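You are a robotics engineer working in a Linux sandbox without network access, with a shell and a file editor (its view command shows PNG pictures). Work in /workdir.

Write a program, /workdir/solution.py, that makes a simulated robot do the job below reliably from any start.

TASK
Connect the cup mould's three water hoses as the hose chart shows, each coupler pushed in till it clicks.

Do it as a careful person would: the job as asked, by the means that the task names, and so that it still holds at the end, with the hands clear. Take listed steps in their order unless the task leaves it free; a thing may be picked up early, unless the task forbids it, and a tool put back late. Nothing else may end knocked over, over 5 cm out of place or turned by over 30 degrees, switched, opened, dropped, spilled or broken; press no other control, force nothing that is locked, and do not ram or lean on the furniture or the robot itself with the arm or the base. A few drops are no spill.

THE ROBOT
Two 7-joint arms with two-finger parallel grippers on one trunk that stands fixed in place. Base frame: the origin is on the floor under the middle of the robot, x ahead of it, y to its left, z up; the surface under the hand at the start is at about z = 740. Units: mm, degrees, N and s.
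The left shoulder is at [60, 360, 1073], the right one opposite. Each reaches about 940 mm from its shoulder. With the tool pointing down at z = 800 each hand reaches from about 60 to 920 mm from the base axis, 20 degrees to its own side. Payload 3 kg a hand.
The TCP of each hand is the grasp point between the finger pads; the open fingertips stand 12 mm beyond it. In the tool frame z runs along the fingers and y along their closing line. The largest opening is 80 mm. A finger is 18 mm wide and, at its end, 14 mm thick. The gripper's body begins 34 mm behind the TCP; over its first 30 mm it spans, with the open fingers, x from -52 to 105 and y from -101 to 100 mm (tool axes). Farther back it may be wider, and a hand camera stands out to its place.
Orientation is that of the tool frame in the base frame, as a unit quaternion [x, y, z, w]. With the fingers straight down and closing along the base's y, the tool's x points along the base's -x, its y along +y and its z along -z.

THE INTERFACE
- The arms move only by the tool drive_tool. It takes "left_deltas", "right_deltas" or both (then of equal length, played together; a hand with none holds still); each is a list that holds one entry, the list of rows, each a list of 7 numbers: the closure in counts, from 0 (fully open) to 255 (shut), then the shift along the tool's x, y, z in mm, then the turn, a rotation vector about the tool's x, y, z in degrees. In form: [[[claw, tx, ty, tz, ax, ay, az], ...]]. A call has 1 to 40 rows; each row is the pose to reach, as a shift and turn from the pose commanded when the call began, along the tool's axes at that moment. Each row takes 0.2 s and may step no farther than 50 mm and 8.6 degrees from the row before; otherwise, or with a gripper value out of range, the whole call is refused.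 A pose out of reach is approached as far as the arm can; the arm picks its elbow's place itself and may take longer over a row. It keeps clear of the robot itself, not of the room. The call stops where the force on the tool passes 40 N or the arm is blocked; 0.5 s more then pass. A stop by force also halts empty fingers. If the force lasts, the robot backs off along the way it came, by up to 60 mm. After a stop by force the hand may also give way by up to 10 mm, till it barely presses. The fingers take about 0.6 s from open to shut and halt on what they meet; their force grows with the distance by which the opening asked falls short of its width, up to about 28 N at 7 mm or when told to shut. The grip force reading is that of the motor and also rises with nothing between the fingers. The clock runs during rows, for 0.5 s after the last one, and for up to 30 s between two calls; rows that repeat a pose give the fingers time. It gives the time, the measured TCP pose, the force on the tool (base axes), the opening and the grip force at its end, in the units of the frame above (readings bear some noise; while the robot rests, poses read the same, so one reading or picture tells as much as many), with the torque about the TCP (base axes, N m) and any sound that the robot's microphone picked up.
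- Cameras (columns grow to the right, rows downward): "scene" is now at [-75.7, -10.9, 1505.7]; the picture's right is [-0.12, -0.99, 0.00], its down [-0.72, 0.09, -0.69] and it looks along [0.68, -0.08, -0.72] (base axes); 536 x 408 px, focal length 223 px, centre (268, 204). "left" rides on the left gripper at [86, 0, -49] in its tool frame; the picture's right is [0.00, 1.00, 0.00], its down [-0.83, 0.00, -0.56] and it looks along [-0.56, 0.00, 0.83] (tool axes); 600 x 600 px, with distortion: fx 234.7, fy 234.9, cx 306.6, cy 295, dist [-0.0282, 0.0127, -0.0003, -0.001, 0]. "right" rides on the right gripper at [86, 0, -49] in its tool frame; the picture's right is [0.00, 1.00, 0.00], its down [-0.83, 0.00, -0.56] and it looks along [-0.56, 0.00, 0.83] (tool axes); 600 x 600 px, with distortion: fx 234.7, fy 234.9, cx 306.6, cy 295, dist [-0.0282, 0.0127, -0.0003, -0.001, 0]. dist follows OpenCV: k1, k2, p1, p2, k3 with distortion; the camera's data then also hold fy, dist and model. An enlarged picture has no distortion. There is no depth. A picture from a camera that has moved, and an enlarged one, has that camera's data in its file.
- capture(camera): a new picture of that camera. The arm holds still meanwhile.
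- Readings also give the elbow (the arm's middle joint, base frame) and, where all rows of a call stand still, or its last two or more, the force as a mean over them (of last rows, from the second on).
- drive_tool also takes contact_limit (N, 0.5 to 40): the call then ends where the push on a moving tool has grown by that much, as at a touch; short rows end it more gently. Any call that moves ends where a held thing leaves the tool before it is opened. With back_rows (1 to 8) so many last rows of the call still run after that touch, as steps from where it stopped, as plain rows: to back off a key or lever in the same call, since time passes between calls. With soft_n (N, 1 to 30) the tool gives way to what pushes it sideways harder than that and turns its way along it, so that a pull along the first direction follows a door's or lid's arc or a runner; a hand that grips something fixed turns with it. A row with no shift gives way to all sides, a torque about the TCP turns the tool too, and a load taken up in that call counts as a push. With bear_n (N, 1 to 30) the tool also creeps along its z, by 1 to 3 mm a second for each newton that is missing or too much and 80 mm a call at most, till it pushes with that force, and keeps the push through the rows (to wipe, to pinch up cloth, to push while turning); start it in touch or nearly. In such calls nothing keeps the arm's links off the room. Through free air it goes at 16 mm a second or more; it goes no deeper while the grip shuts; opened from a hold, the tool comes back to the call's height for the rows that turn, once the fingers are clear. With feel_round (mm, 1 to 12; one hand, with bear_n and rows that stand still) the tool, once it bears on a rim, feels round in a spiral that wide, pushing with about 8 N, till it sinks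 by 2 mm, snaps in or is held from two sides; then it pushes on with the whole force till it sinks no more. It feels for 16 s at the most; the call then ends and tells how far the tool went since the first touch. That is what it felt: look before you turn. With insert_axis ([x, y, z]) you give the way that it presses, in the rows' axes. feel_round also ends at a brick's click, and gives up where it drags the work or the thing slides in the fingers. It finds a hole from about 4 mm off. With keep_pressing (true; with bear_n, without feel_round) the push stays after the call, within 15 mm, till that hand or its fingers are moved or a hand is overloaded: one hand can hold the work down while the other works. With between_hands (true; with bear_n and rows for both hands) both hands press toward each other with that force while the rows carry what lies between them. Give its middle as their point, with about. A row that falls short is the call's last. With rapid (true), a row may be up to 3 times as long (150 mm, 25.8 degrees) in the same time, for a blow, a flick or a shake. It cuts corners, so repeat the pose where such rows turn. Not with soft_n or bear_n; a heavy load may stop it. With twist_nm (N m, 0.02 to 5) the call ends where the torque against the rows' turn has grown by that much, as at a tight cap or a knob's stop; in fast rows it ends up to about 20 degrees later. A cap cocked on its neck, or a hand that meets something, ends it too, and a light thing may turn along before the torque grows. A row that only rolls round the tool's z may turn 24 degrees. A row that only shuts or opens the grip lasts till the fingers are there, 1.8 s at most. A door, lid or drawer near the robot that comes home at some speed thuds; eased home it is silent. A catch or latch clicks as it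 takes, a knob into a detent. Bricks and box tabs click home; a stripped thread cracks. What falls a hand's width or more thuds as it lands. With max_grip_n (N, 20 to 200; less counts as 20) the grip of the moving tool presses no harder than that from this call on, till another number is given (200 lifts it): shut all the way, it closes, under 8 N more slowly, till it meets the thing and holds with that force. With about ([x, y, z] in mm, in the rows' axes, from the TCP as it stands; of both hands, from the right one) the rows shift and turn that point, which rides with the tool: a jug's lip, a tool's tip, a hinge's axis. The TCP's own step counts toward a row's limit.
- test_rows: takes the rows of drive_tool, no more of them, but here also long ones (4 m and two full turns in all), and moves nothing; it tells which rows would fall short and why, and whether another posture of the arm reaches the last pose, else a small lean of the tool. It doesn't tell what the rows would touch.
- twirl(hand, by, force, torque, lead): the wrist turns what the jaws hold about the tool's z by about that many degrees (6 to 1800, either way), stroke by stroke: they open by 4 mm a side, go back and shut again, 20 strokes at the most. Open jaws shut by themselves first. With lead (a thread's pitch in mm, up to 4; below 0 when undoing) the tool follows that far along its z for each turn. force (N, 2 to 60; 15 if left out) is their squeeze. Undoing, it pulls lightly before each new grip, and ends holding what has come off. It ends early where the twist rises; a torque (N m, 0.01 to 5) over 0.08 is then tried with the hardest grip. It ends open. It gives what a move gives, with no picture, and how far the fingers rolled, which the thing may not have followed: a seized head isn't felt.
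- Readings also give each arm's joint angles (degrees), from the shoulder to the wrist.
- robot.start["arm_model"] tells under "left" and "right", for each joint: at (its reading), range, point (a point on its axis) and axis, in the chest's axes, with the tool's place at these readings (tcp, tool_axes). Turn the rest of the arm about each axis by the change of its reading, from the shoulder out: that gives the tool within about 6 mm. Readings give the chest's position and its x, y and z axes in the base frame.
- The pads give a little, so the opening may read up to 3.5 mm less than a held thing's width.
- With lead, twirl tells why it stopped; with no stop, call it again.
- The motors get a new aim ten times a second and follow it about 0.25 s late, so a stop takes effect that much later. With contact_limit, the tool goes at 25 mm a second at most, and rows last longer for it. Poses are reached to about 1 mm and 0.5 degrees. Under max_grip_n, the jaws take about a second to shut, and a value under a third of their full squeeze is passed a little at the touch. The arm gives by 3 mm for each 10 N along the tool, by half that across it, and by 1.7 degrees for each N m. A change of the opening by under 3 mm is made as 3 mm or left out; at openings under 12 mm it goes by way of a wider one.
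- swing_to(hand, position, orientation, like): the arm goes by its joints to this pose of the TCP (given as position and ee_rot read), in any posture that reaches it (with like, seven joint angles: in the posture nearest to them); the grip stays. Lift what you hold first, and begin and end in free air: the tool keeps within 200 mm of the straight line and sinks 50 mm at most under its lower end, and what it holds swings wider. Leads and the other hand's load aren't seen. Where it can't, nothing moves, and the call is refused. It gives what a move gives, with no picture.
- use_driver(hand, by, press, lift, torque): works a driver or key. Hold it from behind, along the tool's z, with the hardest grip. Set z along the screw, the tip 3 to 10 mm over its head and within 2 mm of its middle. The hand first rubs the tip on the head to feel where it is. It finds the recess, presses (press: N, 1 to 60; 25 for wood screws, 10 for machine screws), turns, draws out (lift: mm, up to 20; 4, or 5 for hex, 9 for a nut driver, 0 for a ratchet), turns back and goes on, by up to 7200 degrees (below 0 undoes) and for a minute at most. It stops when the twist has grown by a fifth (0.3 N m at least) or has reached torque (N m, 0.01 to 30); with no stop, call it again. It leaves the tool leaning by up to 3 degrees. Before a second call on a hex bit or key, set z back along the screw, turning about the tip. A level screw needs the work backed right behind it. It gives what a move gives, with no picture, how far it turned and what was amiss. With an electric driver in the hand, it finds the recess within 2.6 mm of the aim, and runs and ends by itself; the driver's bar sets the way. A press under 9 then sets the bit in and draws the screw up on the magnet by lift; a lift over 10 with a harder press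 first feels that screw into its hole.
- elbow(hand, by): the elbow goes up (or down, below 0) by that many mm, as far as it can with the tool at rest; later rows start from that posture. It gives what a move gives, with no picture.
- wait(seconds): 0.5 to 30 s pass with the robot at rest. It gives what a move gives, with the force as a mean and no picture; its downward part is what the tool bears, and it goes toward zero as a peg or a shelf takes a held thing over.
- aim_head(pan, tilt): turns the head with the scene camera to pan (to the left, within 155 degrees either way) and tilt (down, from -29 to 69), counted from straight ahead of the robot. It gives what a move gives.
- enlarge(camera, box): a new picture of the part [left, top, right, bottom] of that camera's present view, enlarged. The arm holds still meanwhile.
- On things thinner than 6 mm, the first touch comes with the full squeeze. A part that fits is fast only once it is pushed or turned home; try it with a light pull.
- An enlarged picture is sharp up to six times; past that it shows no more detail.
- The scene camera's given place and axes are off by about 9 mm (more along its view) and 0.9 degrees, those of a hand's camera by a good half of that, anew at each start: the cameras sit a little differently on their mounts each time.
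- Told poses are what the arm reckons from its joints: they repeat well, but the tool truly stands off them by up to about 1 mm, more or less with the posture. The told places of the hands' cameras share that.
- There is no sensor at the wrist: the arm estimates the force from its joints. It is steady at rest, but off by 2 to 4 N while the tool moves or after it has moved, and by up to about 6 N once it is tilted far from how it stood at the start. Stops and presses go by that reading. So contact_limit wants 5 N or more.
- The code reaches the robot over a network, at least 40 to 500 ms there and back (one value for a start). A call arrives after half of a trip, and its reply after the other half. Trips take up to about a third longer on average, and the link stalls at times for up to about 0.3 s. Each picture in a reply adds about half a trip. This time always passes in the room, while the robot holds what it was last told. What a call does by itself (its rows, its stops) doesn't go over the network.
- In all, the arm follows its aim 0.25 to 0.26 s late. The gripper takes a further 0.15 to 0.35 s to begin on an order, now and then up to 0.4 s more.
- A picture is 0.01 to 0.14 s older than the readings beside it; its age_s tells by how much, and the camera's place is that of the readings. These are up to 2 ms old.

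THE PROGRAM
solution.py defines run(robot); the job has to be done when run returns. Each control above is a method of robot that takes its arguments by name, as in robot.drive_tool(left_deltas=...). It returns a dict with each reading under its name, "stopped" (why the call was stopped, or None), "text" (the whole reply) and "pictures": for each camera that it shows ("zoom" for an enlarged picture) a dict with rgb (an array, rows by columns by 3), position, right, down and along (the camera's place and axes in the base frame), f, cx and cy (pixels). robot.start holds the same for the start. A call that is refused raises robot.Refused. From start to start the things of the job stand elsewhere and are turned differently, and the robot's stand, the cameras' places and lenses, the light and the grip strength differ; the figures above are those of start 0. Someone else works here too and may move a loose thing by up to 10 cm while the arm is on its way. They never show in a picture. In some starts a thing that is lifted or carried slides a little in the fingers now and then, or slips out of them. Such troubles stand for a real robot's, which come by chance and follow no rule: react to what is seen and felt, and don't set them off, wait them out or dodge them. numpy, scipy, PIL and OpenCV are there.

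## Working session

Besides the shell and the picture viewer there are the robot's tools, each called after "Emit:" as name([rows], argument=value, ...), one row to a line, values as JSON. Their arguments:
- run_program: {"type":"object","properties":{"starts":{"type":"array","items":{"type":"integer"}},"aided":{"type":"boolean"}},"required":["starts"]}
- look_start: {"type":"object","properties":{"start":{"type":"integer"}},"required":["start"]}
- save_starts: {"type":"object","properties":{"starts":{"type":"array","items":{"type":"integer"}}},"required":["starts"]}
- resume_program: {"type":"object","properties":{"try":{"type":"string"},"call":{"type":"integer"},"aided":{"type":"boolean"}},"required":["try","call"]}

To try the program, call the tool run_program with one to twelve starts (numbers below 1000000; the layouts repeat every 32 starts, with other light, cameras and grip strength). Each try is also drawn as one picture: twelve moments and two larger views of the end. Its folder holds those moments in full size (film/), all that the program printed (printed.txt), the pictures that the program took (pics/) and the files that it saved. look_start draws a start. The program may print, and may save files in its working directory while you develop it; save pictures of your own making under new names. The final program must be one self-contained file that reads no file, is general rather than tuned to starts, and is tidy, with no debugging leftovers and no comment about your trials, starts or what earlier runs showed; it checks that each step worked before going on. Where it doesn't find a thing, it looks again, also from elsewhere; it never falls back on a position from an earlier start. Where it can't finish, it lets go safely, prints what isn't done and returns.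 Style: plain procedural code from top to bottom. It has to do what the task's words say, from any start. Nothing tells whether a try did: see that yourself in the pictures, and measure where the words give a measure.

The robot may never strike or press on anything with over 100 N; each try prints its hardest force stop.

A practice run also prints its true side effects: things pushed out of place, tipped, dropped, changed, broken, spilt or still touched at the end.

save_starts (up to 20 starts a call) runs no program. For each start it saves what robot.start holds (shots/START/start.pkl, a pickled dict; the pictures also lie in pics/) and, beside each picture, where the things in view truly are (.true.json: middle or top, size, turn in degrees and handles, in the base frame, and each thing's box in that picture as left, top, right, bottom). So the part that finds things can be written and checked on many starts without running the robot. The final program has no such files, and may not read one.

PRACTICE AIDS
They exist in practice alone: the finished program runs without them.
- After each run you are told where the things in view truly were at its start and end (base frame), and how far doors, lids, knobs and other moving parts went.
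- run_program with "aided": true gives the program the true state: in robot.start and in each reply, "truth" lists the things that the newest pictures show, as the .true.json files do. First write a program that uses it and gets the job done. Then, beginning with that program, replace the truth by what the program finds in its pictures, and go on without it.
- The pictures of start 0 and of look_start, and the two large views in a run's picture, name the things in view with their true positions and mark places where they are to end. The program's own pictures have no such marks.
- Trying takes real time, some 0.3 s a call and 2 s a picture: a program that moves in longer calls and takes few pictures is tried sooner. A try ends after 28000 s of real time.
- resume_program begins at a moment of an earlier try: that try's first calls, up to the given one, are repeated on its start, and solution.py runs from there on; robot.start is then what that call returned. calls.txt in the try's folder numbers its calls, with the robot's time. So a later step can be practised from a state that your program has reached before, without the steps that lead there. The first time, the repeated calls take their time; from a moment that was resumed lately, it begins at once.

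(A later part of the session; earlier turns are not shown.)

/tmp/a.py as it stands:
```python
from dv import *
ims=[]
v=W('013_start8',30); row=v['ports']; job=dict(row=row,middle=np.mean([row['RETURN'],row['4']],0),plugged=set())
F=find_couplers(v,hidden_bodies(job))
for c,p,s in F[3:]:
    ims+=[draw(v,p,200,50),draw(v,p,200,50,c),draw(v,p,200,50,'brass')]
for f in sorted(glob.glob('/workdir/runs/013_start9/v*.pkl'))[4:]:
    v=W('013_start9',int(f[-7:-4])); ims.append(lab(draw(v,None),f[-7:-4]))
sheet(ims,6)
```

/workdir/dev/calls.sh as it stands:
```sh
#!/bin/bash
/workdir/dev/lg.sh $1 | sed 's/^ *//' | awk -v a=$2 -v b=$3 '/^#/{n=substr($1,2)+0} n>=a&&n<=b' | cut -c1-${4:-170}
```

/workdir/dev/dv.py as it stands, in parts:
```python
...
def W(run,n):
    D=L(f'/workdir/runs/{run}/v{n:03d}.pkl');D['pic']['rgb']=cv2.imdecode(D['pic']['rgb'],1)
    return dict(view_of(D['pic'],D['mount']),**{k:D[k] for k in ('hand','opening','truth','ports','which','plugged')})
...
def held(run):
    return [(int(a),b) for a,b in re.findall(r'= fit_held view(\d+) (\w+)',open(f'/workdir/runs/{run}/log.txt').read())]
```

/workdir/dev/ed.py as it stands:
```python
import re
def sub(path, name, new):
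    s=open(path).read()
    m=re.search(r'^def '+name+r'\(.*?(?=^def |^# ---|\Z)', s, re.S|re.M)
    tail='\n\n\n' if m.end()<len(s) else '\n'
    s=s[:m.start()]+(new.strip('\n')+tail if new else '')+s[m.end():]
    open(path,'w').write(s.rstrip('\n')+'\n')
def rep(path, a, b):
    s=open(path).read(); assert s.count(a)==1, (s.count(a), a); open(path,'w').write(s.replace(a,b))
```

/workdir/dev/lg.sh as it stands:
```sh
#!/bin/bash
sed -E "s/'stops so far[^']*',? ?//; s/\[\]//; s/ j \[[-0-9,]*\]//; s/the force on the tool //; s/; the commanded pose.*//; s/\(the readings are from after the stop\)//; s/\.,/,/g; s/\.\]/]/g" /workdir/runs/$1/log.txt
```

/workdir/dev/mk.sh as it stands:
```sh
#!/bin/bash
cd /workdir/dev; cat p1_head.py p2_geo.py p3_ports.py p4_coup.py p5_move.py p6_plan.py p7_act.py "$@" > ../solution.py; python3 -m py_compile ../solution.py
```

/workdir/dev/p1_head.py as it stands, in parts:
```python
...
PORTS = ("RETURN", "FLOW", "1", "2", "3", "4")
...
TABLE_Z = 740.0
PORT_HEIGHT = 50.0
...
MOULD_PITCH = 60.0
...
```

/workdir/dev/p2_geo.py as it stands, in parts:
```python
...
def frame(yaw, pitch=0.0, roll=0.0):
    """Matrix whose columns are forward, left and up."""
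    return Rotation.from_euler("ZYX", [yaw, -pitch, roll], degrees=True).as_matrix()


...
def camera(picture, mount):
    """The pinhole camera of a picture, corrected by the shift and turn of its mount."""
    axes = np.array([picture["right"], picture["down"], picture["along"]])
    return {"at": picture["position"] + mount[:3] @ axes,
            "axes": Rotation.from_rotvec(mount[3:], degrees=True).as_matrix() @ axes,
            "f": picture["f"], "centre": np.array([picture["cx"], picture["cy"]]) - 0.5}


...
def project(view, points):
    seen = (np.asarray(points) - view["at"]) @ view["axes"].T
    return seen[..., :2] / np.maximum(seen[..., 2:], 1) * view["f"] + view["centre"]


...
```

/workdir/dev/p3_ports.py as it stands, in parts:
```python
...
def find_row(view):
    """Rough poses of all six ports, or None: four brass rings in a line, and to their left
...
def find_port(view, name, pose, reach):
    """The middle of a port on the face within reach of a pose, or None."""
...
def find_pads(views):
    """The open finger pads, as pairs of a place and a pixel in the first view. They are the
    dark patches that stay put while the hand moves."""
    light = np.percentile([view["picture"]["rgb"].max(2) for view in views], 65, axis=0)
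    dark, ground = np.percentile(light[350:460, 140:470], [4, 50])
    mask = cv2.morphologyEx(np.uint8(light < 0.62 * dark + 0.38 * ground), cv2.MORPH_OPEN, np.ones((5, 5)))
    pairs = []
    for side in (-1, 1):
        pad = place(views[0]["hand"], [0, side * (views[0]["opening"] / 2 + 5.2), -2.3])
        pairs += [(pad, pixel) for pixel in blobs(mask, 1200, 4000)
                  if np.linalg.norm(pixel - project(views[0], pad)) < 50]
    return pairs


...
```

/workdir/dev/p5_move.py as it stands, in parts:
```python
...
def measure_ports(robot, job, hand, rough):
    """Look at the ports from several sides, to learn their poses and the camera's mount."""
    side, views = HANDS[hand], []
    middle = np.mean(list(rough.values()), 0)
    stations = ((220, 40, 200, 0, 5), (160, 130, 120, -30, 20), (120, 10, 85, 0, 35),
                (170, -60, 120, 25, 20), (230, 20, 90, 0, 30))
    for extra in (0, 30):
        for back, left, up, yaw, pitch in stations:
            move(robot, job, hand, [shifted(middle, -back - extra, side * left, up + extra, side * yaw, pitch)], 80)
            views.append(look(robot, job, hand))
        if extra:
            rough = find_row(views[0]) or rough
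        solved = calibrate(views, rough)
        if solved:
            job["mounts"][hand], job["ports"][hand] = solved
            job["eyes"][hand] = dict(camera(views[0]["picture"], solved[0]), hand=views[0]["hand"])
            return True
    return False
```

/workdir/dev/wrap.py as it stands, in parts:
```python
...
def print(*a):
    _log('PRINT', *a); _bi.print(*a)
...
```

View /workdir/v/a.png

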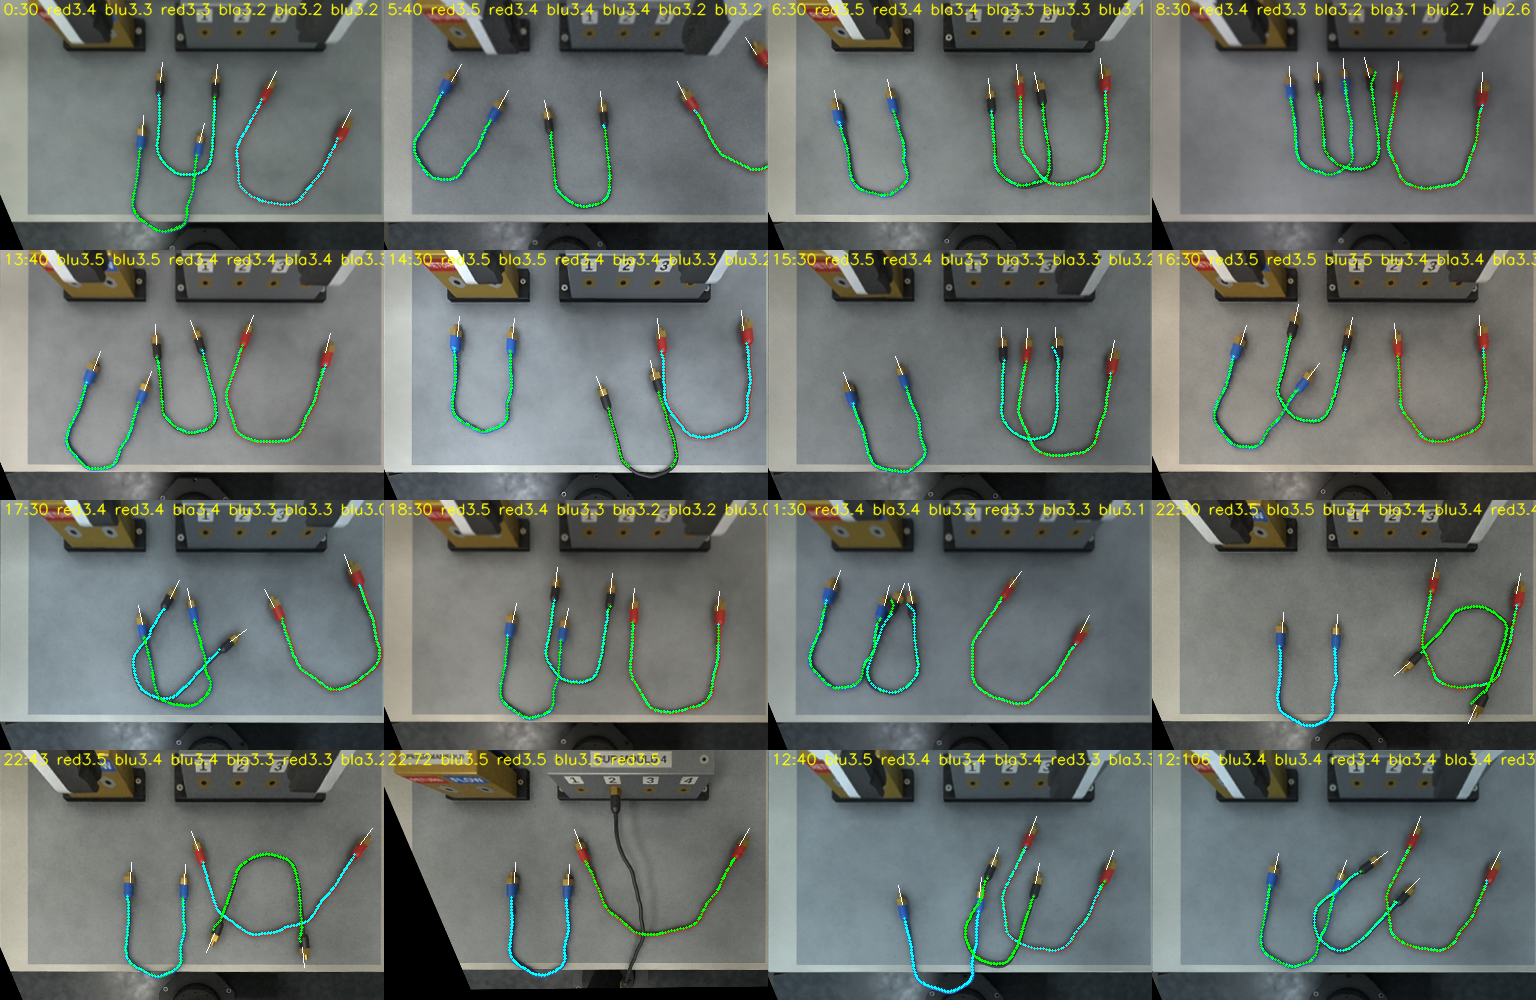

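```bash
cd /workdir/dev && cp /tmp/a.py t11.py && python3 t11.py; ./calls.sh 013_start9 0 30 200 | grep -v '^[<>=]'; grep -E "^ *#" ../runs/013_start9/log.txt | sed -E 's/.*(#[0-9]+).* j (\[[-0-9,]*\]).*/\1 \2/' | tr '\n' ' '
```

```text
#1 t=1.0 l n=1 c=0 [593.5,242.5,1028.2,0.1,-0] F [-0.1,0.2,-0.1] op 80.0  
#2 t=3.4 swing l [620,479.1,970.4,-0.1,-9.8] 
#3 t=4.5 r n=1 c=0 [497.6,-174,1078,0,0.1] F [-0.3,-1.2,0.4] op 80.0  
#4 t=7.2 swing r [619.9,-478.7,971,0.1,-10] 
#6 t=11.9 l n=12 c=0 [488.6,45.7,987.9,-0.4,4.8] F [0.1,1.5,0] op 80.0  
#8 t=14.5 l n=5 c=0 [548.8,132,909.7,-31.1,20] F [-1.5,0.8,1.5] op 80.0  
#10 t=17.2 l n=5 c=0 [587.4,12.1,874.7,-0.4,34.8] F [-0.4,0.8,1] op 80.0  
#12 t=19.8 l n=5 c=0 [536.5,-56.2,909.3,24.4,20.1] F [-1,1.9,1.4] op 80.0  
#14 t=22.2 l n=4 c=0 [476.5,23.8,879.3,-0.9,30.1] F [0.4,1.2,1.8] op 80.0  
#16 t=25.4 l n=2 c=0 [477,23.1,930.3,-0.7,30] F [-0.8,0.9,-0.5] op 80.0  
#17 t=29.1 swing l [619.8,479.5,969.9,0,-10.1] 
#18 t=33.1 r n=12 c=0 [487.3,-38.6,989.5,-0.5,5.2] F [-0.5,-0.1,0.3] op 80.0  
#20 t=35.6 r n=5 c=0 [545.7,-127,909.9,29.3,19.9] F [-0.6,2.2,0.2] op 80.0  
#22 t=38.3 r n=5 c=0 [587.5,-7.4,874.8,-0.7,34.8] F [-2.3,1.6,1] op 80.0  
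#24 t=41.6 r n=5 c=0 [537.6,63.5,909.4,-25.9,19.9] F [-2.1,-0.5,-1.4] op 80.0  
#26 t=44.1 r n=4 c=0 [476,-16.7,879.9,-0.4,30.2] F [-1.2,1.5,-0.3] op 80.0  
#28 t=46.5 r n=2 c=0 [476.8,-17.1,929.4,-0.5,30.1] F [-1,0,-0.2] op 80.0  
#29 t=49.0 swing r [536.1,-27.9,1043.7,1.1,-14.9] 
#1 [7,2,5,122,0,55,13] #2 [-14,16,3,112,-3,63,-10] #3 [16,-13,7,132,2,61,22] #4 [-13,16,2,111,-3,63,-10] #6 [11,2,26,131,-5,44,40] #8 [0,10,23,142,-6,9,-3] #10 [70,32,-40,124,-40,3,80] #12 [65,25,-22,114,-17,36,83] #14 [77,17,-41,139,-59,9,96] #16 [76,7,-38,140,-54,17,88] #17 [-14,16,3,111,-3,63,-10] #18 [13,2,25,130,-6,44,42] #20 [3,10,21,143,-10,9,3] #22 [64,30,-33,122,-51,7,88] #24 [59,25,-15,112,-20,38,87] #26 [68,16,-31,137,-63,12,100] #28 [67,7,-28,139,-55,19,91] #29 [20,15,13,102,4,77,31] #31 [20,15,13,102,5,76,30] #32 [10,1,6,128,4,66,13] #34 [10,1,6,128,4,66,12] #35 [39,24,8,96,8,71,42] 
```

```bash
cd /workdir/dev && python3 - <<'EOF'
from ed import *
sub('p3_ports.py','calibrate','''
def fit_row(sights, pads, mount, row):
    """The camera's mount and the ports' poses that best explain where ports and pads were
    seen, and how far they miss."""
    gaps = np.array([np.linalg.norm(row[name][:2] - row["1"][:2]) for name in PORTS[:2]])

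    def ports(x):
        lefts = np.r_[gaps + x[11], -MOULD_PITCH * np.arange(4)]
        return dict(zip(PORTS, x[6:9] + np.outer(lefts, frame(x[9], 0, x[10])[:, 1])))

    def miss(x, picture, point, pixel):
        eye = camera(picture, x[:6])
        return (project(eye, point) - pixel) * ((point - eye["at"]) @ eye["axes"][2]) / eye["f"]

    def errors(x):
        points = ports(x)
        misses = [miss(x, picture, points[name], pixel) for picture, name, pixel in sights]
        misses += [2 * miss(x, *pad) for pad in pads]
        return np.r_[np.ravel(misses), x[:3] / 15, x[3:6], (x[8] - TABLE_Z - PORT_HEIGHT) / 5, x[10]]

    fit = least_squares(errors, np.r_[mount, row["1"][:4], 0, 0], loss="soft_l1", f_scale=0.5)
    row = {name: np.r_[point, fit.x[9], 0] for name, point in ports(fit.x).items()}
    return fit.x[:6], row, np.percentile(np.abs(fit.fun), 80)


def calibrate(views, row):
    """A hand camera's mount and the ports' poses as that arm reckons them, or None."""
    mount, pads = np.zeros(6), find_pads(views)
    row = find_row(views[0]) or row
    for reach in (24, 14, 6):
        sights = []
        for view, name in itertools.product(views, PORTS):
            view = dict(view, **camera(view["picture"], mount))
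            point = find_port(view, name, row[name], reach)
            if point is not None:
                sights.append((view["picture"], name, project(view, point)))
        mount, row, misfit = fit_row(sights, pads, mount, row)
    on_mould = sum(name.isdigit() for _, name, _ in sights)
    return (mount, row) if on_mould > 9 and len(sights) - on_mould > 1 and misfit < 1 else None
''')
rep('p3_ports.py','pairs += [(pad, pixel) for','pairs += [(views[0]["picture"], pad, pixel) for')
rep('p3_ports.py','as pairs of a place and a pixel in the first view. They are the\n    dark','each as the first picture, its place and its pixel. They are\n    the dark')
rep('p5_move.py','''        if extra:
            rough = find_row(views[0]) or rough
''','')
EOF
cat > t12.py <<'EOF'
from dv import *
_f=fit_row
def fit_row(s,p,m,r):
    o=_f(s,p,m,r); S.append((''.join(str(sum(x[0] is v['picture'] for x in s)) for v in views),len(p),round(o[2],2))); return o
for run in sorted(os.path.basename(r) for r in glob.glob('/workdir/runs/'+sys.argv[1])):
    log=open(f'/workdir/runs/{run}/log.txt').read()
    for m in re.finditer(r'> measure_ports\s+(\w+) \{(.*?)\}.*?= calibrate \(view(\d+)',log,re.S):
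        rough={k:np.array(eval(v)) for k,v in re.findall(r'(\w+):(\[.*?\])',m[2])}
        views=[W(run,int(m[3])+2*k) for k in range(5)]; S=[]
        o=calibrate(views,rough)
        print(run[9:],m[1][0],find_row(views[0]) is not None,S[0][0],*S[-1],o and (o[0][:3],o[1]['RETURN'][:4],o[1]['4'][:3]).__repr__().replace('array','').replace(' ',''))
EOF
python3 t12.py '013_*'
```

```text
Traceback (most recent call last):
  File "/workdir/dev/t12.py", line 11, in <module>
    print(run[9:],m[1][0],find_row(views[0]) is not None,S[0][0],*S[-1],o and (o[0][:3],o[1]['RETURN'][:4],o[1]['4'][:3]).__repr__().replace('array','').replace(' ',''))
                                                         ~^^^
IndexError: list index out of range
```

View /workdir/v/a.png

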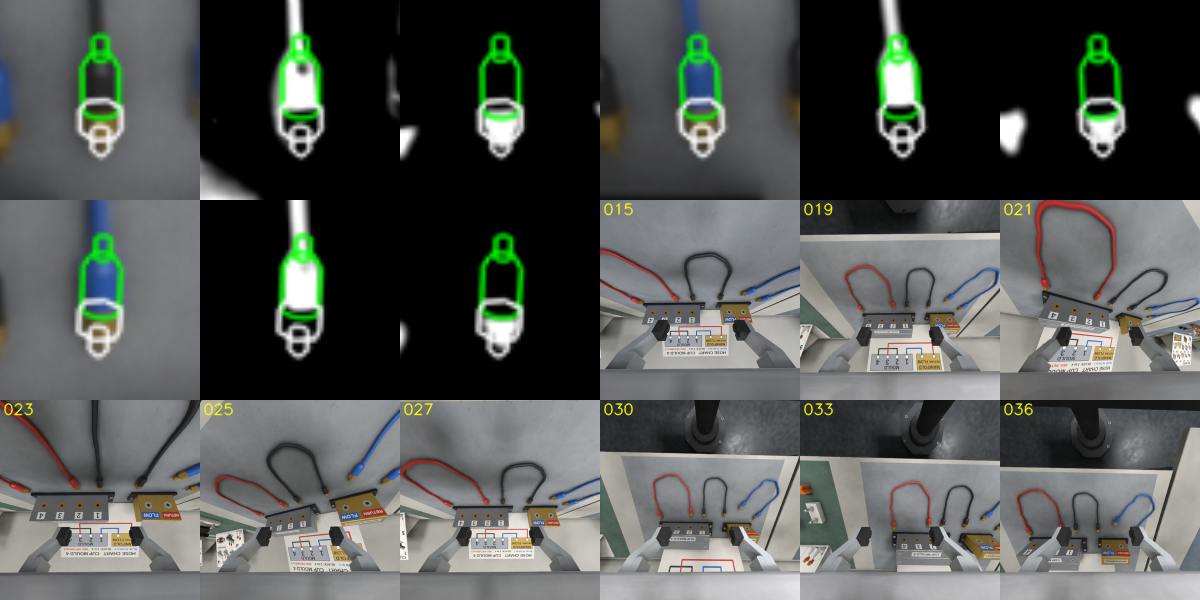

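```bash
cd /workdir/dev && sed -i 's/^for run in sorted/import dv; dv.fit_row=fit_row\nfor run in sorted/' t12.py && time python3 t12.py '013_*'
```

```text
0 l True 66656 66656 2 0.26 (([-2.7,1.8,0.6]),([777.1,212.8,789.9,0.2]),([778.4,-199.5,790.1]))
0 r True 64666 64666 2 0.35 (([-2.4,3.1,5.1]),([776.,214.1,790.,0.3]),([778.5,-197.7,790.5]))
13 l True 66666 66666 2 0.47 (([0.2,-3.9,-7.]),([777.6,163.5,790.,0.1]),([778.5,-248.8,789.]))
13 r True 66566 66566 2 0.51 (([-1.,0.2,7.6]),([778.,162.4,790.1,-0.1]),([777.5,-249.8,789.9]))
14 l True 66666 66666 2 0.29 (([-0.3,-5.1,-0.9]),([725.7,262.5,789.9,0.3]),([727.6,-148.8,790.3]))
14 r True 66666 66666 2 0.16 (([0.7,-5.2,-3.3]),([728.1,262.1,790.3,-0.1]),([727.4,-149.8,789.3]))
15 l True 66666 66666 2 0.21 (([0.4,-2.4,4.8]),([727.1,162.3,790.3,0.1]),([727.7,-249.3,790.2]))
15 r True 65666 65666 2 0.27 (([-0.5,-1.9,-10.3]),([728.2,162.9,791.4,0.1]),([728.6,-249.1,790.3]))
16 l True 65466 66666 2 0.59 (([1.9,1.2,15.8]),([729.1,214.2,792.2,0.]),([729.2,-197.5,790.8]))
16 r True 66666 66666 2 0.51 (([-2.4,-2.2,2.2]),([728.1,213.3,791.2,0.1]),([729.1,-199.1,789.9]))
17 l True 66666 66666 2 0.26 (([2.4,-0.8,-2.2]),([728.7,262.7,790.2,0.1]),([729.1,-149.5,790.3]))
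17 r True 66666 66666 2 0.21 (([3.3,-5.3,2.1]),([728.2,261.6,789.7,-0.1]),([727.9,-150.4,788.9]))
18 l True 66666 66666 2 0.21 (([5.7,-1.7,-4.7]),([728.3,263.1,789.7,0.1]),([729.3,-149.,790.1]))
18 r True 65666 65666 2 0.12 (([1.,-1.8,1.1]),([727.9,261.9,790.2,-0.]),([727.9,-149.9,790.1]))
5 l True 66566 66666 2 0.2 (([3.8,3.8,15.1]),([728.4,111.8,789.9,0.]),([728.5,-300.,791.]))
5 r True 65666 65666 2 0.21 (([7.2,4.2,-9.8]),([728.1,111.9,791.1,-0.1]),([727.6,-299.8,789.9]))
6 l True 65656 65656 2 0.23 (([3.3,1.5,-12.3]),([729.3,261.3,789.1,-0.2]),([727.5,-151.1,788.6]))
6 r True 65666 65666 2 0.23 (([3.7,0.6,1.6]),([727.7,262.2,790.1,-0.]),([727.4,-149.6,789.2]))
7 l True 66666 66666 2 0.22 (([-6.4,-3.6,-4.7]),([779.2,161.9,790.,-0.2]),([778.,-250.7,789.5]))
7 r True 66666 66666 2 0.25 (([-6.7,-1.,10.5]),([777.8,161.6,790.2,-0.]),([777.7,-250.1,790.2]))
8 l True 64656 64656 2 0.24 (([-4.7,2.5,-12.8]),([728.5,312.5,788.5,0.]),([728.6,-100.,789.6]))
8 r True 64666 64666 2 0.28 (([-2.4,1.9,-0.3]),([728.2,310.7,791.1,0.1]),([728.7,-100.8,791.5]))
9 l True 65656 65656 2 0.16 (([0.6,5.5,3.4]),([727.8,212.4,789.8,0.1]),([728.8,-199.5,790.1]))
9 r True 65666 65666 2 0.27 (([1.4,-4.8,-6.7]),([729.3,212.6,791.5,-0.]),([729.1,-199.6,791.]))
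real	0m32.840s
user	0m32.395s
sys	0m0.303s
```

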